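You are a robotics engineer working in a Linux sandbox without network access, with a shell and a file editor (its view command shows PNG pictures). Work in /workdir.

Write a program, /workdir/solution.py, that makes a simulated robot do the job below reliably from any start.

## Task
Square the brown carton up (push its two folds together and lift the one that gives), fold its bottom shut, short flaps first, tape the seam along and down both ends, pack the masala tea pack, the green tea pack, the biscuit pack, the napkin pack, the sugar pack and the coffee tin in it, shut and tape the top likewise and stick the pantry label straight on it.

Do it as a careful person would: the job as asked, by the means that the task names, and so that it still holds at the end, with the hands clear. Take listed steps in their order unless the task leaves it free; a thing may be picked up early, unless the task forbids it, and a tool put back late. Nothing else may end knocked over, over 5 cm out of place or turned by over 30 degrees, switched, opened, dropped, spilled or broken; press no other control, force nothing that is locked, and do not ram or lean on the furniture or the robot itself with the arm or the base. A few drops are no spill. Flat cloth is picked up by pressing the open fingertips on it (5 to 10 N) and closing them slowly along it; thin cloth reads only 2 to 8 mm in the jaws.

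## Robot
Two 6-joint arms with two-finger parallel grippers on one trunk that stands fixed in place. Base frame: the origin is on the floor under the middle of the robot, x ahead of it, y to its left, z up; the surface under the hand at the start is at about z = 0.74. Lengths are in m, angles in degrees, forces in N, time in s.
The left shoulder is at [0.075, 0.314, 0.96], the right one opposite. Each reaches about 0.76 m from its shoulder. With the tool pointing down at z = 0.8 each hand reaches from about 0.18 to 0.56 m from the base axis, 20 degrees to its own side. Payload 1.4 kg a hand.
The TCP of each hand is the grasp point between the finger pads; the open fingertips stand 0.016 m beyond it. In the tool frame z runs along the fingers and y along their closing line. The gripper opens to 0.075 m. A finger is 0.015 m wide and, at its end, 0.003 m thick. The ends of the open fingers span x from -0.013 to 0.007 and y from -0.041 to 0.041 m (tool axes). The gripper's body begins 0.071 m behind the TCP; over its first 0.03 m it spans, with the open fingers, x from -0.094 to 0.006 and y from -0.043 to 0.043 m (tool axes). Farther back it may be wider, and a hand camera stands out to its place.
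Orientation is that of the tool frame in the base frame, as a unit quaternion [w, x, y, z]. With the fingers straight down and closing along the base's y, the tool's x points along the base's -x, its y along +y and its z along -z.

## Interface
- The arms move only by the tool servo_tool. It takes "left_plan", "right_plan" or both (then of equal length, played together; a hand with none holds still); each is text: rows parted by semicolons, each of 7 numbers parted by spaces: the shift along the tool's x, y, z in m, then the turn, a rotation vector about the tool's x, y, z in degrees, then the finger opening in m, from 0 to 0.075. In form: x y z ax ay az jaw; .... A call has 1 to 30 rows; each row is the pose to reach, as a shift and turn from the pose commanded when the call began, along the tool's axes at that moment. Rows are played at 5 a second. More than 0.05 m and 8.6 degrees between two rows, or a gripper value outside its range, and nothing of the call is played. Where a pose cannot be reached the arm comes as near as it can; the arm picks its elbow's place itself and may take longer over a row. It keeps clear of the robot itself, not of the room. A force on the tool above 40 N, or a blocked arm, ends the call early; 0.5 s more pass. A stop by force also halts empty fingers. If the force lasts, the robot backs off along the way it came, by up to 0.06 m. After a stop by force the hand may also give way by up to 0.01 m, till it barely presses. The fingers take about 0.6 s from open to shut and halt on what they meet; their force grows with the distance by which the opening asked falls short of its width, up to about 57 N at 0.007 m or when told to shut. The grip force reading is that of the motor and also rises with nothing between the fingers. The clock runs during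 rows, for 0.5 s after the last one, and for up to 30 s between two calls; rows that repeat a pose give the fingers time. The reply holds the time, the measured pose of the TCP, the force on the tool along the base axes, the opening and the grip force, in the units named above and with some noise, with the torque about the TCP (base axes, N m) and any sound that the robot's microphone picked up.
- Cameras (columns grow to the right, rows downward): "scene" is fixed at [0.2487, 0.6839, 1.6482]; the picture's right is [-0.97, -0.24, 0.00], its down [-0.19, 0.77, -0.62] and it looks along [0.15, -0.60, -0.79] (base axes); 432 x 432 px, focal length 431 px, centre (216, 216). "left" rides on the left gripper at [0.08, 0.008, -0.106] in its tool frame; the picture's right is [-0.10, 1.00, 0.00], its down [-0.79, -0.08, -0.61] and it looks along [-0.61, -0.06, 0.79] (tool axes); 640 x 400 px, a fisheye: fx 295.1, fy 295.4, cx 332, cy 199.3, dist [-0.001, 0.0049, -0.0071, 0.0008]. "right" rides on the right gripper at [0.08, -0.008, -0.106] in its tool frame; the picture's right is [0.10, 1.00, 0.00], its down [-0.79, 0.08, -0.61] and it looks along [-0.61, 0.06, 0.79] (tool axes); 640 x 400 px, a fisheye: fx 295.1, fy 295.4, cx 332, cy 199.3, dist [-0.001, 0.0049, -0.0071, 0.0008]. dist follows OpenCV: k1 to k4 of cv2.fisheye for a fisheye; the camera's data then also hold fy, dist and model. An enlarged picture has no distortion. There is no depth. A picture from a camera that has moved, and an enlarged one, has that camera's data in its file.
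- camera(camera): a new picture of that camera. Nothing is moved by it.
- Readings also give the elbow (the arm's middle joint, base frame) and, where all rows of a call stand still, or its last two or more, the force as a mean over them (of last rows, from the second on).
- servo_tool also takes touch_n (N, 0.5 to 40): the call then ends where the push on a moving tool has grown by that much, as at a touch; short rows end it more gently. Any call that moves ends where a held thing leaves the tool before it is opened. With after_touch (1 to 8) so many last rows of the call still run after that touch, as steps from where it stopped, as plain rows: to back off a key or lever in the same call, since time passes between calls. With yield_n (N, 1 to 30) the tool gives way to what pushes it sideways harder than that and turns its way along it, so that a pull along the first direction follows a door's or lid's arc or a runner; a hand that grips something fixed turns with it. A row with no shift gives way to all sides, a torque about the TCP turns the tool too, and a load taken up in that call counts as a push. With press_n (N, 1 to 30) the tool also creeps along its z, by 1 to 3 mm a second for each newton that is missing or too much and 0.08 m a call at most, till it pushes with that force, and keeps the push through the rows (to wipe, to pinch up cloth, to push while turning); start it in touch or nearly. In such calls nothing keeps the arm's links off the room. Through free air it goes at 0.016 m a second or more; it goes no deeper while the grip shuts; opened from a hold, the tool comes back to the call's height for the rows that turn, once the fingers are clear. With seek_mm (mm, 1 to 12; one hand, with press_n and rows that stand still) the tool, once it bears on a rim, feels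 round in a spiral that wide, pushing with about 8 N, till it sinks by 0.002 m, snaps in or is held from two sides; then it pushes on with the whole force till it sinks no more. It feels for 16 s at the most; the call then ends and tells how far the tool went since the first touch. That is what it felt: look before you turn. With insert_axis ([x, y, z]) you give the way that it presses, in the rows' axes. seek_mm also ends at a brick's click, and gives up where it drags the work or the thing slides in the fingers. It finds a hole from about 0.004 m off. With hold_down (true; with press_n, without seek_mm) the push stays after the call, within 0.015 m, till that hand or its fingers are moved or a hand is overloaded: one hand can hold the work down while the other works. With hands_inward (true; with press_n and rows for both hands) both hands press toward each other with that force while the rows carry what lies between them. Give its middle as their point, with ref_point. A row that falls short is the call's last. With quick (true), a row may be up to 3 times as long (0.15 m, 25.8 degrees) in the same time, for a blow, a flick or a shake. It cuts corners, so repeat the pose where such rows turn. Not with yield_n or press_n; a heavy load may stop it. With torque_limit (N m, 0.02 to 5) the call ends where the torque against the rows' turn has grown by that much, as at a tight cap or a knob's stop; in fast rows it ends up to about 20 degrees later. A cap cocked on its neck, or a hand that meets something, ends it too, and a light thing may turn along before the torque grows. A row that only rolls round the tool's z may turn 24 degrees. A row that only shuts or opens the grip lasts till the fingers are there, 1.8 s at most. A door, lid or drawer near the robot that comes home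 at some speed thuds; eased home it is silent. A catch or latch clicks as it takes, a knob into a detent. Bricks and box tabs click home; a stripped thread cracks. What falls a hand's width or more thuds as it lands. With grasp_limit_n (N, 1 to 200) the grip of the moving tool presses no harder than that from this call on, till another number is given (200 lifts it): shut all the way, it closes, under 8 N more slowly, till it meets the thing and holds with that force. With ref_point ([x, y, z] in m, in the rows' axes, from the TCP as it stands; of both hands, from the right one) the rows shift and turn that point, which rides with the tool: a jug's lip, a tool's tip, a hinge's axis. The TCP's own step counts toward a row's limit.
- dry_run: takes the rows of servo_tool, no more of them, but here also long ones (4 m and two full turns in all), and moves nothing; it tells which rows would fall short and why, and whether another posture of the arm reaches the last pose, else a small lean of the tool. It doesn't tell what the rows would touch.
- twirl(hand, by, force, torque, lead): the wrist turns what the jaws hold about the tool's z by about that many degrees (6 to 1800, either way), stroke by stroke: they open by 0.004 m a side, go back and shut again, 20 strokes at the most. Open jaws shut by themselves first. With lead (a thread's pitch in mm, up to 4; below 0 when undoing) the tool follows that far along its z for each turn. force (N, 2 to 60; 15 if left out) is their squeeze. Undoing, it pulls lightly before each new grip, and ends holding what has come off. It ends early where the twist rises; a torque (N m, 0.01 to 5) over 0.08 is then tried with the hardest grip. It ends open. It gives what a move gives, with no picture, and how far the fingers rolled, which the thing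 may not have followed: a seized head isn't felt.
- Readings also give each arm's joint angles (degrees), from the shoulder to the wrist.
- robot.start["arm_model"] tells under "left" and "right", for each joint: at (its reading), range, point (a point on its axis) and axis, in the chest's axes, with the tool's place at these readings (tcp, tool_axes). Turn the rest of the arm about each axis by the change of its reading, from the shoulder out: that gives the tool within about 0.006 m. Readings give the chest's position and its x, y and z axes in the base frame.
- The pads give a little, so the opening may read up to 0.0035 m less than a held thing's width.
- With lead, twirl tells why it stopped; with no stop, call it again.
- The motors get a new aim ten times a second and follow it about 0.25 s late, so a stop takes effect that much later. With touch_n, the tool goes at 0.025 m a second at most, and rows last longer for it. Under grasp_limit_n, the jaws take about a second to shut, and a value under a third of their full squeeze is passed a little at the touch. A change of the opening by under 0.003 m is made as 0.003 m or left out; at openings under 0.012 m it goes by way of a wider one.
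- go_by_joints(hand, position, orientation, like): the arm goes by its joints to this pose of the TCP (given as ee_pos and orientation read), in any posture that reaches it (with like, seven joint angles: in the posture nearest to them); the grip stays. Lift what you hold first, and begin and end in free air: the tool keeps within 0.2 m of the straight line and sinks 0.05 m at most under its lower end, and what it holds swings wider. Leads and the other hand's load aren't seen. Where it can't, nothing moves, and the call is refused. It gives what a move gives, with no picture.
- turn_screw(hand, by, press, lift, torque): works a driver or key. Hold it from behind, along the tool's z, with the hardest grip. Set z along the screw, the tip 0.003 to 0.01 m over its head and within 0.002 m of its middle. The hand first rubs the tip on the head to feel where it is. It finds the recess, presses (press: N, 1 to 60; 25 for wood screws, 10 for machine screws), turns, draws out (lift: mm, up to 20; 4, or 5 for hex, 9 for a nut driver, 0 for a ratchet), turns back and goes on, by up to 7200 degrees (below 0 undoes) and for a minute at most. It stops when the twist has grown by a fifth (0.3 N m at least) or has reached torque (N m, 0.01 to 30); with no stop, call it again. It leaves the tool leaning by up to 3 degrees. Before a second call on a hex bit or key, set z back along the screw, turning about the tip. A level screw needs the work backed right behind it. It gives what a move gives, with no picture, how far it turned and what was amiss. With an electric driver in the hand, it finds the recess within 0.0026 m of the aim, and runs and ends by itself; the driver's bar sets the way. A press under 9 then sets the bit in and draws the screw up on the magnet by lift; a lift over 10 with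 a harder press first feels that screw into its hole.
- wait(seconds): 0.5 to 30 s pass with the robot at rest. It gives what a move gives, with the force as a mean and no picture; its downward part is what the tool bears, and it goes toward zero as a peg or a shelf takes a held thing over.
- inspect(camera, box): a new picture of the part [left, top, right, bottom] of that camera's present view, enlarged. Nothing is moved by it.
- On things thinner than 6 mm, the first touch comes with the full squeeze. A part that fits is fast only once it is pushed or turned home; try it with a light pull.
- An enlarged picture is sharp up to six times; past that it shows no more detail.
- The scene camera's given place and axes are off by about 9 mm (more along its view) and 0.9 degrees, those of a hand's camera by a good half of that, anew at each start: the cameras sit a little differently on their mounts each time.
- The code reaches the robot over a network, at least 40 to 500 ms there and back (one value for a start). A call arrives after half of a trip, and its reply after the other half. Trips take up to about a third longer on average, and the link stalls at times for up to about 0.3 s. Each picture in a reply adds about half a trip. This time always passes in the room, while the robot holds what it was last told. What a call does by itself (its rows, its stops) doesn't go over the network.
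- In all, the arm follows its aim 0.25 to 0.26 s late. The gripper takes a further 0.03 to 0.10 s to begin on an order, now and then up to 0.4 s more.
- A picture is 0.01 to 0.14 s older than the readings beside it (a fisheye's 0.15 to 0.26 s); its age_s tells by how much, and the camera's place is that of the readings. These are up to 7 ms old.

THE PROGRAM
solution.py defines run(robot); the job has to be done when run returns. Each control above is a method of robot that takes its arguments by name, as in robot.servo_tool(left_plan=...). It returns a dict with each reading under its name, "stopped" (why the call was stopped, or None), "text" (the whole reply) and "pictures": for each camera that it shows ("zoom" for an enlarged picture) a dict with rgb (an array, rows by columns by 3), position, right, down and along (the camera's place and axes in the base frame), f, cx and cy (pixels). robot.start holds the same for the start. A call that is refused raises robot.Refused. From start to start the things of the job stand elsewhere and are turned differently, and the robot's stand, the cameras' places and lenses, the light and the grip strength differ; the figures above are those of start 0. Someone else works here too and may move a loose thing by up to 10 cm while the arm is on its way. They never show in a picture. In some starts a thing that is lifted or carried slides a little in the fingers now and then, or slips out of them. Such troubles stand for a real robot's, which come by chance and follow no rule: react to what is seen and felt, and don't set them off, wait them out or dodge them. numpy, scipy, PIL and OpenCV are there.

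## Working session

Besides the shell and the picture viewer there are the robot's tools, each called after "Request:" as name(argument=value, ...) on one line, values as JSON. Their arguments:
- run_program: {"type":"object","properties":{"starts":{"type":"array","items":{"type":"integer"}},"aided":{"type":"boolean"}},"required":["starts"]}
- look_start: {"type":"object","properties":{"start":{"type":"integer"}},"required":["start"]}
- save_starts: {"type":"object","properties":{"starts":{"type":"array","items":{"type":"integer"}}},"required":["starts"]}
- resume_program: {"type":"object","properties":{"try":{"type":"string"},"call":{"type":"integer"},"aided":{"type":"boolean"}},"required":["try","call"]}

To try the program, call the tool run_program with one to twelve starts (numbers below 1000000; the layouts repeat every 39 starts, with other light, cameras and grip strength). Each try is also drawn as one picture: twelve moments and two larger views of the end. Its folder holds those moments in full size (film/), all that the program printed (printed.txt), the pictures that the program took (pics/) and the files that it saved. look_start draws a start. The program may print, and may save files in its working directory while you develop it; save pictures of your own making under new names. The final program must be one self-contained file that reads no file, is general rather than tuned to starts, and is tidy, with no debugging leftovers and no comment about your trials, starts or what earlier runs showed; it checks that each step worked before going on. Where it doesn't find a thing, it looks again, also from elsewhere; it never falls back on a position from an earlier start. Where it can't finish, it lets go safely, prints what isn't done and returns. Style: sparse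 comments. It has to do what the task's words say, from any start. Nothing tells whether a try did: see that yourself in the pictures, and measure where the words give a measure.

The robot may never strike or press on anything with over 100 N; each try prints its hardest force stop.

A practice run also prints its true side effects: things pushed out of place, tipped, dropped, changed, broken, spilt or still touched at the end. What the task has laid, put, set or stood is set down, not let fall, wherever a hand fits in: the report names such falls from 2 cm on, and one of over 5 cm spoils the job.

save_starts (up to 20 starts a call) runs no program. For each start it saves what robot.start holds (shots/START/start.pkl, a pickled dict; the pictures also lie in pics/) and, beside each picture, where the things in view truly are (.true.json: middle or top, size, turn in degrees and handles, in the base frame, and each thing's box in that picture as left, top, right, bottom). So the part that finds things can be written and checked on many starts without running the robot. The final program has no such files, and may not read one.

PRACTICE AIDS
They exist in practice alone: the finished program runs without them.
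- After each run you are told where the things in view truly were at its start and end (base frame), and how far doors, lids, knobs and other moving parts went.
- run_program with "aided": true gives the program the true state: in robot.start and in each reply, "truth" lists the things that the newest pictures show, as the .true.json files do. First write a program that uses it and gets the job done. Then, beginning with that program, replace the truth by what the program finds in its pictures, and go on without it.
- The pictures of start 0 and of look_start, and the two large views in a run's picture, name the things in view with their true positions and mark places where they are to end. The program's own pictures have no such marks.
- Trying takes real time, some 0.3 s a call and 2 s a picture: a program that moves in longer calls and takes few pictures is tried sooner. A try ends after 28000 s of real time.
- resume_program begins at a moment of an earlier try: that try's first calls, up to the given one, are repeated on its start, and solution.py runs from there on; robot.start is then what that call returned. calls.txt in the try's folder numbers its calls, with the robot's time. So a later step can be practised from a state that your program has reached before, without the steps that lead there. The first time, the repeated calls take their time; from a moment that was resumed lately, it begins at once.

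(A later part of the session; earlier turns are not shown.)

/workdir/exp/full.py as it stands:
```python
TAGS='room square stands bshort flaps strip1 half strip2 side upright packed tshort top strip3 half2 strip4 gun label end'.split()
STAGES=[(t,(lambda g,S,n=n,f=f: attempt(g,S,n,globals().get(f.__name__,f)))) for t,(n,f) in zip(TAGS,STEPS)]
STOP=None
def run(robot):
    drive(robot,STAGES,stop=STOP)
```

View /tmp/m.png

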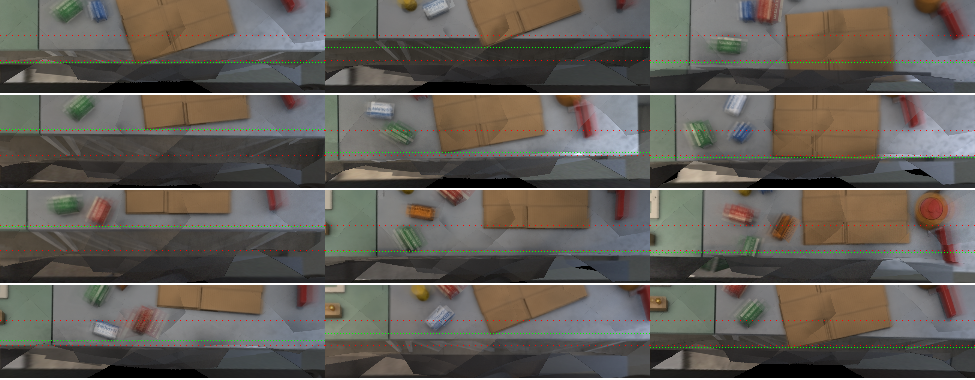

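```bash
cd /workdir; wc -l src/*.py exp/dev*.py exp/full.py; cat src/f_scene.py; cat /tmp/t.py
```

```text
   244 src/a_base.py
    42 src/a_view.py
   229 src/b_motion.py
   148 src/c_calibrate.py
   249 src/d_vision.py
   102 src/e_carton.py
   181 src/f_scene.py
   300 src/g_goods.py
   135 src/h_square.py
   190 src/i_turn.py
   205 src/j_flaps.py
   296 src/k_tape.py
   125 src/l_pack.py
   119 src/m_label.py
    65 src/z_run.py
    55 exp/dev.py
   157 exp/dev2.py
   156 exp/dev_old.py
     5 exp/full.py
  3003 total


def find_placard(points):
    """A box round the leaning board at the back, from the points seen on it."""
    points = points[(points[:, 2] > 0.79) & (points[:, 2] < 1.02) & (points[:, 0] > 0.5) & (points[:, 0] < 1.0) & (np.abs(points[:, 1] - 0.05) < 0.42)]
    if len(points) < 20:
        return []
    terms = np.c_[np.ones(len(points)), points[:, 1:] - (0, TABLE)]
    plane = least_squares(lambda c: (terms @ c - points[:, 0]) / 0.003, (np.median(points[:, 0]) - 0.06, 0, 0.4), loss='cauchy').x
    on = points[np.abs(terms @ plane - points[:, 0]) < 0.008]
    y = np.percentile(on[:, 1], (2, 98)).mean()
    foot = Pose([plane[0] + plane[1] * y, y, TABLE], frame(vec(plane[2], 0, 1), y=vec(plane[1], 1, 0)))
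    return [box_of(foot, block((0, -0.225, 0), (0.1, 0.225, 0.3)))]


class Scene:
    """Where the things on the table are."""

    def __init__(self, rig, views, points):
        sight = Sight(rig, views)
        self.fixed, self.goods, self.carton, self.creased = find_placard(points), {}, None, []
        self.sheet, self.label, self.sight = None, None, sight
        self.gun, self.gun_home, self.holster, self.grip = None, None, None, None
        self.sheet = self.sure('carton', find_sheet(sight))
        self.gun = self.sure('tape gun', find_gun(sight, self.boxes()))
        self.label = self.sure('label', find_label(sight))
        self.fixed.append(box_of(self.label, FEEDER))
        for name in GOODS:
            self.goods[name] = self.sure(name, find_good(sight, name, self.boxes()))
        corners = np.vstack([pose @ (CORNERS * half) for pose, half in self.boxes()[len(self.fixed):]])
        self.low, self.high = corners[:, :2].min(0), corners[:, :2].max(0)
        bare = sight.plan(TABLE, lambda p: p.table)[30:90].mean(0) > 0.5
        self.high[1] = max(y for y, ok in zip(TABLETOP[0, :, 1], bare) if y < self.high[1] + (0.16 if ok else 0.0))
        self.low[0] = max(self.low[0], 0.19)

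    @staticmethod
    def sure(name, found):
        if found[1] < 0.5:
            raise Failed(f'the {name} was not found')
        return found[0]

    def boxes(self, *but):
        boxes = list(self.fixed) + [(pose, GOODS[name][1] / 2) for name, pose in self.goods.items() if name not in but]
        if self.sheet is not None and 'carton' not in but:
            boxes.append(box_of(self.sheet, SHEET[0]))
        if self.carton is not None and 'carton' not in but:
            boxes += self.carton.boxes()
        if self.gun is not None and 'gun' not in but:
            boxes += [box_of(self.gun, part) for part in GUN + [GUN_HEAD]]
        if self.label is not None and 'label' not in but:
            boxes.append(box_of(self.label, LABEL))
        return boxes

    def on_sheet(self, point, margin=0.0):
        return self.sheet is not None and gap(np.r_[point[:2], TABLE, 0][None], [(box_of(self.sheet, SHEET[0])[0], vec(0.1355, 0.2115, 1))]) < -margin

    def inland(self, points):
        """How far points lie within the part of the table that is known to bear things."""
        return np.minimum(points[..., :2] - self.low, self.high - points[..., :2]).min(-1)


def heading(arm, point):
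    return math.degrees(math.atan2(point[1] - arm.base[1], point[0] - arm.base[0]))


def cramped_first(rig, scene, hands):
    return sorted(hands, key=lambda hand: min(rig.arm[hand].margin(rig.cmd[hand]), 20) + 1000 * min(rig.room(hand, rig.joints(hand), scene.boxes()), 0.03))


def rest(rig, scene, *hands):
    for hand in cramped_first(rig, scene, hands or HANDS):
        if np.linalg.norm(rig.cmd[hand].p - sided(hand, *SURVEY[-1]).p) > 0.01:
            rig.travel(hand, sided(hand, *SURVEY[-1]), scene.boxes(), jaw=OPEN if rig.load[hand] is None else None)


def meet(rig, scene, goals, jaw=0.0):
    """Both hands go to their poses, the first after the second has made way."""
    first, second = goals
    arm = rig.arm[first]
    if gap_between(arm.balls(arm.solve(goals[first])[0], rig.shape(first, OPEN)), rig.balls[second]) < 0.03:
        rest(rig, scene, second)
    for hand, goal in goals.items():
        rig.travel(hand, goal, scene.boxes(), jaw=jaw)


def vantage(rig, hand, points, boxes, normal=None):
    """A free pose from which the hand's camera has these points in view, and faces their normal if one is given."""
    arm, mount, lens, s = rig.arm[hand], rig.mount[hand], rig.lens[hand], 1 if hand == 'left' else -1
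    here, options = arm.solve(rig.cmd[hand])[0], []
    for swerve, tilt, roll, far in itertools.product((0, -15, 15, -30, -45), (25, 40, 55, 70), range(-60, 61, 30), (0.3, 0.36, 0.42, 0.48)):
        aim = leaned(heading(arm, points.mean(0)) + s * swerve, tilt, s * roll)
        pose = Pose(points.mean(0) - far * aim[:, 2] - aim @ rot(Y, 22) @ mount.p, aim @ rot(Y, 22))
        q, reach = arm.solve(pose)
        if reach > 8:
            seen = lens.sample(lens.pose @ (pose @ mount).inv() @ points[None], lens.free.astype(np.float32)).mean()
            seen += 0 if normal is None else min(-aim[:, 2] @ normal, 0.7)
            options.append((seen - 0.5 * far - abs(swerve) / 300 - np.abs(q - here).max() / 1500, q, pose))
    options.sort(key=lambda o: -o[0])
    return next((pose for _, q, pose in options if rig.room(hand, q, boxes, rig.shape(hand, OPEN)) > 0.03), sided(hand, *SURVEY[1]))


def overview(rig, scene, parts, hands=HANDS):
    """Each hand takes a picture of these shapes from its own side."""
    points = np.vstack(parts)
    for hand in cramped_first(rig, scene, hands):
        rig.travel(hand, vantage(rig, hand, points, scene.boxes()), scene.boxes(), jaw=OPEN)
    return Sight(rig, [rig.look(hand) for hand in hands])


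def see_carton(rig, scene, *others, **free):
    """Finds the carton about where it should be, or else in one of these other states."""
    for wider in (False, True):
        scene.sight = look_round(rig, scene) if wider else overview(rig, scene, scene.carton.outline())
        carton, quality = max((find_carton(scene.sight, guess, **free) for guess in (scene.carton, *others)), key=lambda f: f[1])
        if quality > 0.7:
            scene.carton = carton
            return carton
    raise Failed('the carton does not stand as it should')


def see_sheet(rig, scene):
    pose, quality = find_sheet(overview(rig, scene, [scene.sheet @ SHEET[0]]), scene.sheet)
    if quality < 0.7:
        pose, quality = find_sheet(look_round(rig, scene))
    if quality < 0.7:
        raise Failed('the flat carton was lost')
    scene.sheet = pose
    return pose


def look_round(rig, scene, postures=(1, 2, 4, 6), hands=HANDS):
    """New pictures of the whole table."""
    views = []
    rest(rig, scene)
    for hand in hands:
        for pose in (sided(hand, *SURVEY[k]) for k in postures):
            if rig.clearance(hand, pose, scene.boxes(), OPEN) > 0.02:
                rig.travel(hand, pose, scene.boxes(), jaw=OPEN)
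                views.append(rig.look(hand))
    return Sight(rig, views)


def reaching(rig, hand, point, tilts=(0, 10, 20, 30, 40, 50), roll=0):
    """The most upright pose with the TCP at this point that is well within reach."""
    poses = [Pose(point, leaned(heading(rig.arm[hand], point), tilt, roll)) for tilt in tilts]
    return next((p for p in poses if rig.arm[hand].margin(p, p.shifted(0.06 * Z)) > 8), None)


def feel_table(rig, scene):
    """Each hand touches the bare table at three places far apart."""
    touches, views, boxes = [], [], scene.boxes()
    for hand in HANDS:
        spots = [reaching(rig, hand, p + (TABLE + 0.016) * Z, (0, 10, 20)) for p in TABLETOP[::4, ::4][outside(boxes, 0.032)[::4, ::4]]
                 if scene.inland(p) > 0.015 and p[0] > 0.24]
        spots = [p for p in spots if p and rig.room(hand, rig.arm[hand].solve(p.shifted(0.03 * Z))[0], boxes, hand_shape(0.0)) > 0.022][::2]
        if len(spots) < 3:
            continue
        for spot in max(itertools.combinations(spots[::1 + len(spots) // 40], 3), key=lambda c: abs(cross(c[1].p - c[0].p, c[2].p - c[0].p)[2])):
            rig.travel(hand, spot.shifted(0.05 * Z), boxes, jaw=0.0)
            views.append(rig.look(hand))
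            rig.move(**{hand: spot.shifted(0.016 * Z)}, speed=0.08)
            if rig.touch(hand, -Z, 0.045):
                touches.append((hand, rig.reading(hand)))
            rig.move(**{hand: spot.shifted(0.06 * Z)})
        rest(rig, scene, hand)
    return touches, views


def take_stock(rig):
    """Checks the arms against what they see and feel, and finds the things."""
    for last in (False, True):
        views = survey(rig)
        points = calibrate(rig, views)
        rig.grey = {h: table_colour([v for v in views if v.hand == h]) for h in HANDS}
        rig.lens = {v.hand: v for v in views}
        try:
            touches, more = feel_table(rig, Scene(rig, views, points))
            return Scene(rig, views, calibrate(rig, views + more, touches))
        except Failed:
            if last:
                raise
import sys; sys.path.insert(0,'/workdir/tools')
from lib import *
ims=[]
pts=np.stack(np.meshgrid(np.arange(.44,.06,-.004),np.arange(.6,-.7,-.004),[TABLE],indexing='ij'),-1)[:,:,0]
for run in '109_start141 109_start121 109_start126 109_start130 109_start132 109_start120 109_start140 109_start131 106_start97 106_start105 106_start110 106_start115'.split():
    g,views,touches,T=thaw(pickle.load(open(f'runs/{run}/stock.pkl','rb'))); g2,S=rig_at(run,'stock'); s=S.sight
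    W=[s.worth(v,pts)**2 for v in s.views]; im=(sum(v.sample(pts)*w[...,None]*(120/s.grey[v.hand]) for v,w in zip(s.views,W))/(sum(W)[...,None]+1e-3)).clip(0,255).astype(np.uint8)
    for x in (.2,.3): im[int((.44-x)/.004),::6]=(255,0,0)
    im[int((.44-S.low[0])/.004),::3]=(0,255,0); ims.append(im); im[-2:]=255
    print(run[4:],'low',S.low[0].round(3),'placard',S.fixed[0][0].p[0].round(3),'goods',min((P@(CORNERS*GOODS[n][1]/2))[:,0].min() for n,P in S.goods.items()).round(3),'sheet',(S.sheet@SHEET[0])[:,0].min().round(3),S.sheet.p[0].round(3),'gun',(S.gun@GUN[1])[:,0].min().round(3),'label',S.label.p[0].round(3))
save(grid(ims,3))
```

```bash
cd /workdir; cat src/d_vision.py src/a_view.py
```

```text
# Colours are (log red/green, log blue/green) against the table's grey: two ends of a range and its width.
TINTS = {'grey': ((0.03, -0.04), (-0.04, 0.06), 0.07), 'card': ((0.2, -0.27), (0.32, -0.47), 0.08),
         'red': ((0.35, -0.14), (1.3, -0.12), 0.17), 'green': ((-0.2, -0.25), (-0.7, -0.55), 0.11),
         'orange': ((0.42, -0.58), (0.58, -1.2), 0.09), 'yellow': ((0.18, -0.62), (0.26, -1.4), 0.08),
         'blue': ((-0.16, 0.22), (-0.6, 0.55), 0.1)}
CORNERS = np.array(list(itertools.product((-1, 1), repeat=3)), float)
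TABLETOP = np.stack(np.meshgrid(np.arange(0.14, 0.92, 0.005), np.arange(-0.76, 0.56, 0.005), [0.0], indexing='ij'), -1)[:, :, 0]


def table_colour(views):
    """The median colour of the bare table in these pictures."""
    points = TABLETOP[24:100:2, 50:230:2] + TABLE * Z
    colours = np.vstack([v.sample(points)[v.sample(points, v.free.astype(np.uint8)) > 0] for v in views]).astype(float)
    return np.median(colours[np.ptp(colours, axis=1) < 0.3 * colours.max(1)], axis=0)


class Patch(View):
    """Part of a hand's picture, sorted by colour: round a point without distortion, or on given points."""

    def __init__(self, view, grey, centre=None, radius=None, size=128, points=None):
        if points is None:
            d = centre - view.pose.p
            R, spread = frame(d, x=view.pose.R[:, 0]), min(radius / math.sqrt(max(d @ d - radius ** 2, 1e-6)), 2.0)
            super().__init__(dict(rgb=view.rgb, position=view.pose.p, along=R[:, 2], right=R[:, 0], f=size / 2 / spread, cx=size / 2, cy=size / 2))
            points = view.pose.p + self.rays(np.stack(np.indices((size, size))[::-1], -1))
        self.rgb = view.sample(points, cv2.GaussianBlur(view.rgb, (0, 0), 0.6))
        self.free = view.sample(points, view.free.astype(np.float32)) > 0.99
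        logs = np.log((self.rgb + 6.0) / (grey + 6.0))
        self.tint = logs[..., ::2] - logs[..., 1:2]
        self.light = logs[..., 1]
        self.dark = np.clip((-0.75 - logs.max(2)) / 0.2 + 0.5, 0, 1)
        plain = self.free & (self.like('grey') > 0.5) & (self.dark < 0.5)
        self.light = self.light - (np.clip(np.median(self.light[plain]), -0.3, 0.2) if plain.sum() > 200 else 0)
        self.white = np.clip((self.light - 0.13) / 0.14, 0, 1) * (np.linalg.norm(self.tint, axis=2) < 0.3)
        self.cream = self.white * np.clip((self.tint[..., 0] - self.tint[..., 1] - 0.035) / 0.03, 0, 1) * np.clip((0.42 - self.light) / 0.1, 0, 1)
        self.table = self.like('grey') * (1 - self.white) * np.clip((self.light + 0.6) / 0.3, 0, 1)

    def like(self, *names):
        """For each pixel, from 0 to 1, whether it has one of these colours."""
        total = 0
        for name in names:
            a, b, width = map(np.array, TINTS[name])
            t = np.clip((self.tint - a) @ (b - a) / ((b - a) @ (b - a)), 0, 1)
            total = np.maximum(total, np.clip(1.5 - np.linalg.norm(self.tint - a - t[..., None] * (b - a), axis=2) / width, 0, 1))
        return total

    def cover(self, parts):
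        mask = np.zeros(self.free.shape, np.uint8)
        for part in parts:
            cv2.fillConvexPoly(mask, cv2.convexHull(np.clip(self.project(part) * 16, -1e5, 1e5).astype(np.int32)), 1, shift=4)
        return mask


def climb(score, x, step, finest=0.05):
    """Pattern search for the highest score."""
    x, step, best, size = np.array(x, float), np.array(step, float), score(x), 1.0
    random = np.random.default_rng(0)
    while size > finest:
        before = best
        for d in np.vstack([np.eye(len(x)), random.normal(size=(len(x), len(x))) * 0.6]) * step * size:
            for sign in (1, -1):
                moved = False
                while (s := score(x + sign * d)) > best:
                    x, best, moved = x + sign * d, s, True
                if moved:
                    break
        size *= 0.5 if best <= before + 1e-4 * abs(before) else 0.9
    return x, best


class Fit:
    """Moves a shape of convex parts till it covers the most evidence (+1 for the thing, -1 against it, 0 unknown).
    With a doubt, only the first part minds evidence against it that is stronger than that."""

    def __init__(self, patches, evidence, shape, starts, step, prior=None, doubt=None):
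        maps = [(evidence(p) * p.free).astype(np.float32) for p in patches]
        area = sum(p.cover(shape(starts[0])).sum() for p in patches) + 1.0
        layers = [(p, m, None) for p, m in zip(patches, maps)]
        if doubt:
            layers = [layer for p, m, _ in layers for layer in ((p, np.maximum(m, -doubt), None), (p, np.minimum(m + doubt, 0), 1))]

        def score(x):
            parts = shape(x)
            return sum(np.vdot(p.cover(parts[:n]), m) for p, m, n in layers) / area - (prior(x) if prior else 0)

        def mean(pairs):
            return sum(np.vdot(c, m) for c, m in pairs) / (sum(np.vdot(c, np.abs(m)) for c, m in pairs) + 30)

        starts = sorted(starts, key=score, reverse=True)[:3]
        rough = max((climb(score, x, step, 0.4) for x in starts), key=lambda r: r[1])[0]
        self.x = climb(score, rough, np.array(step) / 2, 0.07)[0]
        parts = shape(self.x)
        rings = [cv2.dilate(c, np.ones((9, 9), np.uint8)) - cv2.dilate(c, np.ones((3, 3), np.uint8)) for c in (p.cover(parts) for p in patches)]
        self.inside = mean([(p.cover(parts[:n]), m) for p, m, n in layers])
        self.quality = (self.inside - mean(list(zip(rings, maps)))) / 2


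def flat(x, z):
    return Pose([x[0], x[1], z], rot(Z, x[2]))


def yaw_of(pose):
    return math.degrees(math.atan2(pose.R[1, 0], pose.R[0, 0]))


def box_of(pose, part):
    return pose @ Pose((part.max(0) + part.min(0)) / 2), np.ptp(part, axis=0) / 2


def drum(radius, low, high, centre=(0, 0)):
    return np.array([(centre[0] + radius * cosd(a), centre[1] + radius * sind(a), z) for a in range(0, 360, 20) for z in (low, high)])


def block(low, high):
    return (vec(*low) + high) / 2 + CORNERS * (vec(*high) - low) / 2


class Sight:
    """A set of pictures in which things are looked for."""

    def __init__(self, rig, views):
        self.views, self.grey = views, rig.grey
        self.levels = {}

    def blank(self, parts):
        """Leaves out of the pictures what these convex shapes hide."""
        for view, part in itertools.product(self.views, parts):
            hull = cv2.convexHull(view.project(np.linspace(part[:, None], part[None], 5).reshape(-1, 3)).astype(np.int32))
            view.free = cv2.fillConvexPoly(view.free.astype(np.uint8), hull, 0) > 0

    def worth(self, view, points):
        d = view.pose.p - points
        far = np.linalg.norm(d, axis=-1)
        return view.sample(points, view.free.astype(np.float32)) * np.clip(d[..., 2] / far, 0.05, 1) / np.maximum(far, 0.25)

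    def patches(self, centre, radius, size=128, most=4):
        points = centre + 0.5 * radius * CORNERS[None] * (1, 1, 0.3)
        worth = [(w > 0).mean() ** 2 * w.mean() for w in (self.worth(v, points) for v in self.views)]
        chosen = [self.views[k] for k in np.argsort(worth)[::-1][:most] if worth[k] >= 0.2 * max(worth)]
        return [Patch(v, self.grey[v.hand], centre, radius, size) for v in chosen]

    def plan(self, z, measure):
        """A map of the table at this height with the mean, over the pictures, of what the measure gives."""
        if z not in self.levels:
            points = TABLETOP + z * Z
            self.levels[z] = [(Patch(v, self.grey[v.hand], points=points), self.worth(v, points) ** 2) for v in self.views]
        return sum(measure(p) * w for p, w in self.levels[z]) / (sum(w for _, w in self.levels[z]) + 0.3)


def peaks(plan, width, count=3, least=0.3):
    """The places of the strongest blobs of about this size."""
    plan = cv2.GaussianBlur(plan, (0, 0), width / 0.005) - 0.8 * cv2.GaussianBlur(plan, (0, 0), 2.5 * width / 0.005)
    found = []
    for _ in range(count):
        at = TABLETOP.reshape(-1, 3)[plan.argmax()]
        if found and plan.max() < least * found[0][1]:
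            break
        found.append((at[:2], plan.max()))
        plan = plan * (np.linalg.norm(TABLETOP - at, axis=2) > 3 * width)
    return [at for at, _ in found]


def outside(boxes, margin=0.0):
    """The cells of the table's map that lie under none of these boxes."""
    taken = np.zeros(TABLETOP.shape[:2], np.uint8)
    for pose, half in boxes:
        cells = (pose @ (CORNERS * (half + margin)) - TABLETOP[0, 0])[:, 1::-1] / 0.005
        cv2.fillConvexPoly(taken, cv2.convexHull(np.round(cells * 8).astype(np.int32)), 1, shift=3)
    return taken == 0


def search(sight, evidence, shape, places, yaws, z, radius, size=128, step=0.01, doubt=None):
    """The best fit of a shape that rests on the table, from any of these places and turns."""
    fits = [Fit(sight.patches(vec(*at[:2], z), radius, size), evidence, lambda x: [flat(x, z) @ part for part in shape],
                [vec(*at[:2], yaw) for yaw in yaws], (step, step, 10), doubt=doubt) for at in places]
    best = max(fits, key=lambda f: f.quality)
    return flat(best.x, z), best.quality


TIN = 'coffee tin'
GOODS = {'masala tea pack': ('red', vec(0.085, 0.046, 0.040)), 'green tea pack': ('green', vec(0.085, 0.046, 0.040)),
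         'biscuit pack': ('orange', vec(0.090, 0.040, 0.030)), TIN: ('yellow', vec(0.050, 0.050, 0.041)),
         'sugar pack': ('blue', vec(0.062, 0.042, 0.034)), 'napkin pack': ('blue', vec(0.088, 0.050, 0.026))}
GUN_HEIGHT, LABEL_HEIGHT = TABLE + 0.029, 0.815
GUN = [drum(0.053, -0.024, 0.024), block((-0.19, -0.039, -0.015), (-0.062, -0.015, 0.015))]
GUN_HEAD = block((0.04, -0.072, -0.027), (0.118, 0, 0.027))
SHEET_TOP = 0.011
SHEET = [block((-0.1355, -0.2965, 0), (0.1355, 0.1265, SHEET_TOP))]
LABEL, FEEDER = block((-0.057, -0.038, 0), (0.057, 0.038, 0)), block((-0.034, -0.059, -0.075), (0.086, 0.059, 0))


def find_good(sight, name, taken=(), near=None, on_end=False):
    """A good on the table or, if its last pose is given, near that and at that height."""
    colour, size = GOODS[name][0], np.roll(GOODS[name][1], -on_end)
    pale = name not in (TIN, 'biscuit pack')
    z = TABLE + size[2] / 2 if near is None else near.p[2]
    body = drum(size[0] / 2, -size[2] / 2, size[2] / 2) if name == TIN else CORNERS * size / 2

    def evidence(p):
        own = np.maximum(p.like(colour), pale * (p.white - p.cream))
        return cv2.morphologyEx(own - p.table - p.cream - p.like('card') * (0.3 if colour == 'red' else 1), cv2.MORPH_CLOSE, np.ones((5, 5)))

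    def fit(at, yaws=range(0, 180, 20), detail=(0.085, 96, 0.008)):
        pose, quality = search(sight, evidence, [body[1::2], body], [at], yaws, z, *detail, 0.1)
        if colour == 'blue':
            white = sum(np.vdot(p.cover([pose @ body[1::2]]) * p.free, p.white - p.like('blue')) for p in sight.patches(pose.p, 0.085, 64))
            quality *= 1 if (white > 0) == (name == 'napkin pack') else 0.75
        return pose, quality

    if near is not None and (found := fit(near.p, yaw_of(near) + vec(-30, -15, 0, 15, 30), (0.08, 128, 0.006)))[1] > 0.78:
        return found
    plan = sight.plan(round(z, 2) + 0.01, lambda p: p.like(colour)) * outside(taken, 0.008)
    if name == 'napkin pack':
        plan = sight.plan(round(z, 2) + 0.01, lambda p: p.white - p.cream) * np.minimum(cv2.GaussianBlur(plan, (0, 0), 4), 0.05) * outside(taken, 0.015)
    plan = plan * (1 if near is None else np.linalg.norm(TABLETOP[..., :2] - near.p[:2], axis=2) < 0.15)
    for places in (peaks(plan, 0.015), peaks(plan, 0.015, 8, 0.1)):
        found = max(map(fit, places), key=lambda f: f[1])
        if found[1] > 0.6:
            break
    return found


def gun_colours(p):
    return p.like('red', 'orange') - p.table - p.like('card')


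def find_gun(sight, taken=(), near=None):
    if near is not None:
        return search(sight, gun_colours, GUN, [near.p], yaw_of(near) + vec(-20, -10, 0, 10, 20), GUN_HEIGHT, 0.2, 256, 0.008)
    ring = cv2.GaussianBlur(sight.plan(TABLE + 0.05, lambda p: p.like('orange')), (0, 0), 7)
    plan = sight.plan(TABLE + 0.05, lambda p: p.like('red')) * ring * outside(taken) * (TABLETOP[..., 1] < -0.1)
    return search(sight, gun_colours, GUN, peaks(plan, 0.025, 2), range(0, 360, 10), GUN_HEIGHT, 0.22, 192)


def find_sheet(sight, near=None):
    centre = peaks(sight.plan(TABLE + 0.005, lambda p: p.like('card')), 0.08, 1)[0] if near is None else near @ (-0.085 * Y)
    yaws = range(-80, 91, 10) if near is None else yaw_of(near) + vec(-20, -10, 0, 10, 20)
    pose, quality = search(sight, lambda p: 2 * p.like('card') - 1 + p.dark, [SHEET[0] + 0.085 * Y], [centre], yaws, TABLE, 0.3, 256)
    return pose @ Pose(0.085 * Y), quality


def find_label(sight, near=None):
    if near is None:
        dark = cv2.GaussianBlur(sight.plan(LABEL_HEIGHT, lambda p: p.dark), (0, 0), 9)
        plan = sight.plan(LABEL_HEIGHT, lambda p: p.white) * dark * (TABLETOP[..., 0] > 0.4) * (TABLETOP[..., 1] < 0)
    places = peaks(plan, 0.025, 2) if near is None else [near]
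    return search(sight, lambda p: 2 * np.clip(p.light / 0.3 + 0.5, 0, 1) - 1, [LABEL], places, range(-80, 91, 10), LABEL_HEIGHT, 0.085, 128, 0.008)


class View:
    """A picture and the camera that took it."""

    def __init__(self, picture):
        self.rgb = np.ascontiguousarray(picture['rgb'][..., :3])
        self.pose = Pose(picture['position'], frame(picture['along'], x=picture['right']))
        self.f = vec(picture['f'], picture.get('fy', picture['f']))
        self.c = vec(picture['cx'], picture['cy'])
        self.k = np.array(picture['dist'], float) if picture.get('model') == 'fisheye' else None

    def bend(self, t):
        s = t * t
        return t * (1 + s * (self.k[0] + s * (self.k[1] + s * (self.k[2] + s * self.k[3]))))

    def project(self, points, pose=None):
        pose = pose or self.pose
        v = (np.asarray(points, float) - pose.p) @ pose.R
        if self.k is None:
            return v[..., :2] / np.maximum(v[..., 2:], 1e-3) * self.f + self.c
        r = np.linalg.norm(v[..., :2], axis=-1, keepdims=True) + 1e-12
        return v[..., :2] / r * self.bend(np.minimum(np.arctan2(r, v[..., 2:]), 1.5)) * self.f + self.c

    def rays(self, pixels):
        m = (np.asarray(pixels, float) - self.c) / self.f
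        if self.k is None:
            v = np.concatenate([m, np.ones_like(m[..., :1])], -1)
            return v / np.linalg.norm(v, axis=-1, keepdims=True) @ self.pose.R.T
        r = np.linalg.norm(m, axis=-1, keepdims=True) + 1e-12
        t = r.copy()
        for _ in range(6):
            t += r - self.bend(t)
        return np.concatenate([m / r * np.sin(t), np.cos(t)], -1) @ self.pose.R.T

    def on_level(self, pixels, z):
        d = self.rays(pixels)
        return self.pose.p + d * ((z - self.pose.p[2]) / np.minimum(d[..., 2:], -1e-3))

    def sample(self, points, image=None):
        px = self.project(points).astype(np.float32)
        return cv2.remap(self.rgb if image is None else image, px[..., 0], px[..., 1], cv2.INTER_LINEAR)
```

```bash
cd /workdir; cat src/g_goods.py
```

```text
SOFT = 11
TILTS = (0, 10, -10, 20, -20, 30, -30, 40)
AT_END = ((30, -0.021), (35, -0.016), (26, -0.024))
PACKING = {'masala tea pack': AT_END, 'green tea pack': AT_END, 'biscuit pack': AT_END,
           'napkin pack': ((-1, 0.026), (-4, 0.02)), 'sugar pack': ((-1, 0.011), (-4, 0.005)), TIN: ((-2, 0), (1, 0.004))}


def twins(name, pose):
    """The poses in which a good looks the same."""
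    return [pose @ Pose(0 * Z, rot(Z, a)) for a in range(0, 360, 30 if name == TIN else 180)]


def grip_on(name, tilt, offset=0.0, lean=0):
    """The hand's pose in a good's frame."""
    height, R = GOODS[name][1][2], rot(X, lean) @ leaned(0, tilt)
    return Pose(vec(offset, 0, height / 2 - min(0.021, height - 0.01)) - R @ TIP, R)


def opening(name, slack):
    return min(OPEN, GOODS[name][1][1] + 2 * slack)


def hold_at(rig, hand, name, pose, grip, boxes):
    """The hand's pose with this grip on a good that stands at this pose, or None if it doesn't fit there."""
    for twin in twins(name, pose):
        at = twin @ grip
        if all(rig.clearance(hand, at.shifted(up * Z), boxes, opening(name, 0.008)) > 0.007 for up in (0.06, 0)):
            return at
    return None


def ways_to_take(rig, hand, name, pose, boxes, leans=(0, 12, -12)):
    for lean, tilt in itertools.product(leans, TILTS):
        if hold_at(rig, hand, name, pose, grip_on(name, tilt, 0, lean), boxes):
            yield tilt, 0.0, lean


def look_down(rig, hand, at, tilt, boxes):
    """A pose over this tilted one from which the camera sees a good's top."""
    poses = (Pose(at.p + 0.08 * Z, at.R @ rot(Y, max(tilt - less, 0))) for less in (5, 15, 25))
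    return next((p for p in poses if rig.clearance(hand, p, boxes, OPEN) > 0.02), at.shifted(0.06 * Z))


def see_good(rig, scene, name, hand):
    """Looks at a good from where the hand is. True if it is about where it was thought to be."""
    old = scene.goods[name]
    others = [(pose, GOODS[n][1] / 2) for n, pose in scene.goods.items() if n != name]
    pose, quality = find_good(Sight(rig, [rig.look(hand)]), name, others, old)
    if quality < 0.55:
        find_again(rig, scene, name)
        return False
    scene.goods[name] = Pose(pose.p, old.R if name == TIN else pose.R)
    return np.linalg.norm(pose.p - old.p) < 0.025 and (name == TIN or abs(wrap(yaw_of(pose) - yaw_of(old), 180)) < 25)


def topple(rig, scene, name, pose):
    """Pushes over a good that has come to stand on its end. False if there is no room for that."""
    size, boxes = np.roll(GOODS[name][1], -1), scene.boxes(name)
    top, itself = pose.p + size[2] / 2 * Z, [(pose, size / 2)]
    for choosy, turn, hand in itertools.product((True, False), (90, -90, 0, 180), HANDS):
        way = rot(Z, turn) @ pose.R[:, 0]
        fallen = flat((*(pose.p + 0.075 * way)[:2], yaw_of(pose) + turn), TABLE + size[1] / 2)
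        room = gap(np.c_[fallen.p + np.outer((-0.03, 0, 0.025), way), np.full(3, 0.02)], boxes)
        if room > 0 and scene.inland(fallen.p) > 0.02 and (not choosy or handy(rig, name, fallen, boxes)):
            points = [top - 0.048 * way - 0.028 * Z, top - 0.022 * way - 0.022 * Z, top + 0.035 * way + 0.002 * Z]
            R = fingertip_on(rig, hand, points, boxes)
            if R is not None and rig.clearance(hand, against(points[0], Z, R), itself) > 0.006:
                rest(rig, scene, HANDS[hand == 'left'])
                rig.travel(hand, against(points[0] + 0.04 * Z, Z, R), boxes + itself, jaw=0.0)
                rig.move(**{hand: against(points[0], Z, R)}, speed=0.08)
                rig.move(**{hand: [against(p, Z, R) for p in (*points[1:], points[2] + 0.04 * Z)]}, speed=0.2)
                return True
    return False


def look_for(rig, scene, name):
    """Searches the table for a good, sees that it lies flat and notes where it is. False if it isn't there."""
    for postures in ((1, 2, 4, 6), (0, 3, 5, 6)) * 2:
        sight = look_round(rig, scene, postures)
        sight.blank(scene.carton.outline() if scene.carton else [])
        pose, quality = find_good(sight, name, scene.boxes(name, 'carton'))
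        upright, better = find_good(sight, name, scene.boxes(name, 'carton'), on_end=name != TIN); print('look_for',name,quality,better)
        if better > max(quality + 0.02, 0.6) and topple(rig, scene, name, upright):
            continue
        if quality > 0.55:
            scene.goods[name] = pose.shifted(SHEET_TOP * Z * scene.on_sheet(pose.p))
            return True
    return False


def find_again(rig, scene, name):
    if not look_for(rig, scene, name):
        raise Failed(f'the {name} was lost')


def undisturbed(rig, scene):
    """Looks whether the loose things still stand where they did, and notes where not."""
    sight, same = look_round(rig, scene), True
    for name, old in scene.goods.items():
        pose, quality = find_good(sight, name, scene.boxes(name), old)
        if quality > 0.7 and np.linalg.norm(pose.p - old.p) > 0.015:
            scene.goods[name], same = pose, False
    pose, quality = find_gun(sight, scene.boxes('gun'))
    if quality > 0.6 and np.linalg.norm(pose.p - scene.gun.p) > 0.02:
        scene.gun = pose
    return same


def pick(rig, scene, name, hand, way):
    """Takes a good and lifts it a little. Returns the grip, or None if the good has moved or was missed."""
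    boxes, size = scene.boxes(name), GOODS[name][1]
    at = hold_at(rig, hand, name, scene.goods[name], grip_on(name, *way), boxes)
    rest(rig, scene, HANDS[hand == 'left'])
    rig.travel(hand, look_down(rig, hand, at, way[0], boxes), scene.boxes(), jaw=OPEN)
    if not see_good(rig, scene, name, hand):
        return None
    at = min((twin @ grip_on(name, *way) for twin in twins(name, scene.goods[name])), key=lambda p: angle(p.R, at.R))
    if rig.arm[hand].margin(at, at.shifted(0.06 * Z)) < 3:
        return None
    jaw = next((j for j in (opening(name, 0.014), opening(name, 0.011)) if rig.clearance(hand, at, boxes, j) > 0.007), opening(name, 0.008))
    rig.move(**{hand: [at.shifted(0.06 * Z), (at.shifted(0.035 * Z), jaw)]}, speed=0.1)
    trim = rig.settle(hand, at.shifted(0.035 * Z), within=0.003)
    rig.move(**{hand: at.shifted(trim)}, speed=0.06)
    if not rig.ended and rig.pose(hand).p[2] < at.p[2] + 0.009:
        rig.settle(hand, at, within=0.003)
        rig.move(**{hand: [0.0] * 6}, grasp_limit_n=SOFT)
        if size[2] - 0.007 < rig.width(hand) < size[1] + 0.008:
            grip = (at @ grip_on(name, *way).inv()).inv() @ Pose(rig.pose(hand).p, at.R)
            grip = Pose(grip.p * (1, 0, 1), grip_on(name, way[0]).R) if not way[2] else grip_on(name, *way[:2])
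            rig.move(**{hand: rig.cmd[hand].shifted(0.06 * Z)}, speed=0.08)
            if holding(rig, hand, name):
                rig.load[hand] = np.c_[grip.inv() @ (CORNERS * (size / 2 - 0.006)), np.full(8, 0.006)]
                return grip
    rig.move(**{hand: [jaw, jaw, at.shifted(0.07 * Z)]}, speed=0.1)
    return None


def holding(rig, hand, name):
    return rig.width(hand) > GOODS[name][1][2] - 0.01


def let_go(rig, hand, jaw):
    rig.load[hand] = None
    rig.move(**{hand: [jaw] * 4})


def put(rig, scene, name, hand, grip, goal):
    """Carries a good to a pose on the table and sets it down. False if it slipped out on the way."""
    boxes = scene.boxes(name)
    at = hold_at(rig, hand, name, goal, grip, boxes) or max((twin @ grip for twin in twins(name, goal)), key=lambda p: rig.clearance(hand, p, boxes))
    rig.travel(hand, at.shifted(0.06 * Z), boxes, speed=0.15)
    if not holding(rig, hand, name):
        rig.load[hand] = None
        find_again(rig, scene, name)
        return False
    rig.move(**{hand: at.shifted(0.015 * Z)}, speed=0.08)
    trim = rig.settle(hand, at.shifted(0.015 * Z), within=0.003)
    rig.move(**{hand: at.shifted(trim - 0.003 * Z)}, speed=0.04)
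    let_go(rig, hand, opening(name, 0.008))
    rig.move(**{hand: at.shifted(0.06 * Z)}, speed=0.1)
    scene.goods[name] = goal
    return True


def free_spots(scene, name, zones, spacing):
    """Poses on the table, clear of these zones and with room for the fingers, the nearest first."""
    size, here = GOODS[name][1], scene.goods[name].p
    spaces = [cv2.distanceTransform(free.astype(np.uint8), cv2.DIST_L2, 5) * 0.005 - size[1] / 2 - margin for free, margin in (
        (outside(scene.boxes(name)), spacing), (outside(zones) & (scene.inland(TABLETOP) > 0.006), 0.004))]
    space, spots = np.minimum(*spaces), []
    for yaw in (0,) if name == TIN else range(0, 180, 30):
        i, j = np.round((size[0] - size[1] + 0.01) / 0.01 * vec(cosd(yaw), sind(yaw))).astype(int)
        free = np.minimum.reduce([np.roll(space, (s * i, s * j), (0, 1)) for s in (-1, 0, 1)])[::2, ::2] > 0
        spots += [flat((*p[:2], yaw), TABLE + size[2] / 2) for p in TABLETOP[::2, ::2][free] if p[1] > 0 and math.hypot(p[0] - 0.06, p[1] - 0.3) < 0.57]
    return sorted(spots, key=lambda s: np.linalg.norm(s.p - here))


def handy(rig, name, pose, boxes):
    return next(ways_to_take(rig, 'left', name, pose, boxes, (0,)), None) is not None


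def packing_way(rig, name, pose, boxes):
    """A grip on a good that stands here with which the left hand also fits into the carton."""
    return next(((*way, 0) for way in PACKING[name] if hold_at(rig, 'left', name, pose, grip_on(name, *way), boxes)), None)


def plan_carry(rig, scene, name, spots, hands=HANDS):
    """The hand, its way of gripping and the goal with which a good gets to the first spot that will do."""
    boxes = scene.boxes(name)
    ways = [(hand, way) for hand in hands for way in itertools.islice(ways_to_take(rig, hand, name, scene.goods[name], boxes), 4)]
    for spot in spots if ways else ():
        for hand, way in ways:
            if hold_at(rig, hand, name, spot, grip_on(name, way[0]), boxes):
                return hand, way, spot
    return None


def fingertip_on(rig, hand, points, boxes):
    """The hand's axes for pressing its shut fingertips down on all of these points."""
    for tilt, roll in itertools.product((20, 30, 40, 50, 57, 64, 10, -15, -30), (0, 60, -60, 90, -90, 30, -30)):
        R = leaned(heading(rig.arm[hand], points[0]), tilt, roll)
        if all(rig.clearance(hand, against(p, Z, R), boxes, tips=False) > 0.008 for p in (points[0] + 0.035 * Z, points[0], points[-1])):
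            return R
    return None


def pressed_along(rig, hand, path, press, pull):
    """Commands under which the fingertips press down and then pull along a path."""
    way = unit(path[-1].p - path[0].p)
    return [rig.arm[hand].braced(p, [(p @ TIP, press * Z - (k > 0) * pull * way)]) for k, p in enumerate(path)]


def plan_drag(rig, scene, name):
    """The hand, its axes and the goal with which a good is drawn to where it is easier to take."""
    start, boxes, size = scene.goods[name], scene.boxes(name), GOODS[name][1]
    outline = np.c_[CORNERS * (size / 2 - 0.012) * (1, 1, 0), np.full(8, 0.012)]
    outline = np.vstack([outline[::2], outline[::2] * (0, 1, 1, 1)])

    def room(pose):
        return gap(np.c_[pose @ outline[:, :3] - (size[2] / 2 - 0.003) * Z, outline[:, 3]], boxes)

    options = []
    for hand, heading in itertools.product(HANDS, range(0, 360, 15)):
        for far in np.arange(0.015, 0.25, 0.015):
            goal = start.shifted(far * rot(Z, heading) @ X)
            if room(goal) < min(0.008, room(start)) or scene.inland(goal.p) < min(0.05, scene.inland(start.p)):
                break
            reach = np.linalg.norm((goal.p - rig.arm[hand].base)[:2])
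            if far > 0.025:
                options.append((max(reach, 0.47) + 0.15 * far + 0.02 * (hand == 'right') + max(0.03 - room(goal), 0), hand, goal))
    options.sort(key=lambda o: o[0])
    for sure in (True, False):
        for _, hand, goal in options[:150]:
            if not sure or next(ways_to_take(rig, hand, name, goal, boxes), None):
                R = fingertip_on(rig, hand, [p @ (size[2] / 2 * Z) for p in (start, goal)], boxes)
                if R is not None:
                    return hand, R, goal
    return None


def drag(rig, scene, name, hand, R, goal):
    """Presses the shut fingertips on a good and draws it over the table."""
    top = GOODS[name][1][2] / 2 * Z
    rest(rig, scene, HANDS[hand == 'left'])
    rig.travel(hand, against(scene.goods[name].p + top + 0.03 * Z, Z, R), scene.boxes(), jaw=OPEN)
    if not see_good(rig, scene, name, hand):
        return
    start, way = scene.goods[name], goal.p - scene.goods[name].p
    above = against(start.p + top + 0.012 * Z - 0.005 * unit(way), Z, R)
    rig.move(**{hand: [0.0, 0.0, above]}, speed=0.08)
    rig.settle(hand, above, within=0.003)
    if rig.touch(hand, -Z, 0.035):
        at = rig.pose(hand)
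        rig.move(**{hand: pressed_along(rig, hand, [at.shifted(t * way) for t in np.linspace(0, 1, 6)], 4, 1.5)}, speed=0.05)
        scene.goods[name] = start.shifted((rig.pose(hand).p - at.p) * (1, 1, 0))
    rig.move(**{hand: [rig.pose(hand), (rig.pose(hand).shifted(0.05 * Z), OPEN)]}, speed=0.08)
    see_good(rig, scene, name, hand)


def in_zones(name, pose, zones):
    return not outside(zones)[~outside([(pose, GOODS[name][1] / 2 - 0.009)])].all()


def plan_clearing(rig, scene, name, zones, later):
    """The next move that brings a good nearer to a free spot where the left hand can take it later."""
    boxes = scene.boxes(name, 'carton') + later
    spots = (s for spacing in (0.03, 0.016) for s in free_spots(scene, name, zones, spacing) if s.p[1] > 0.21 or handy(rig, name, s, boxes))
    if plan := plan_carry(rig, scene, name, spots, ['left']):
        return plan
    if scene.goods[name].p[1] < 0.05 and not any(scene.on_sheet(p.p) for p in scene.goods.values()):
        z = TABLE + SHEET_TOP + GOODS[name][1][2] / 2
        spots = [flat((x, y, yaw), z) for x in (0.32, 0.35, 0.38, 0.29, 0.41, 0.44) for y in (0, -0.04) for yaw in (90, 60, 120, 0, 30, 150)]
        return plan_carry(rig, scene, name, (s for s in spots if scene.on_sheet(s.p, 0.05) and handy(rig, name, s, scene.boxes(name))), ['right'])
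    return None


def clear(rig, scene, zones, later, urgent=None):
    """Moves the goods out of the zones, to where they can be taken while the boxes in later stand on the table."""
    for _ in range(24):
        if urgent:
            todo = [n for n, p in scene.goods.items() if in_zones(n, p, urgent)]
        else:
            todo = [n for n, p in scene.goods.items()
                    if in_zones(n, p, zones) or p.p[1] < 0.2 and not handy(rig, n, p, scene.boxes(n, 'carton') + later)]
        if not todo:
            return
        todo.sort(key=lambda n: (not scene.on_sheet(scene.goods[n].p), -scene.goods[n].p[1]))
        for name in todo:
            if plan := plan_clearing(rig, scene, name, zones, later):
                if grip := pick(rig, scene, name, *plan[:2]):
                    put(rig, scene, name, plan[0], grip, plan[2])
                break
        else:
            name, plan = next(((n, plan) for n in todo if (plan := plan_drag(rig, scene, n))), (None, None))
            if plan is None:
                break
            drag(rig, scene, name, *plan)
    raise Failed('no room could be made for the carton')
```

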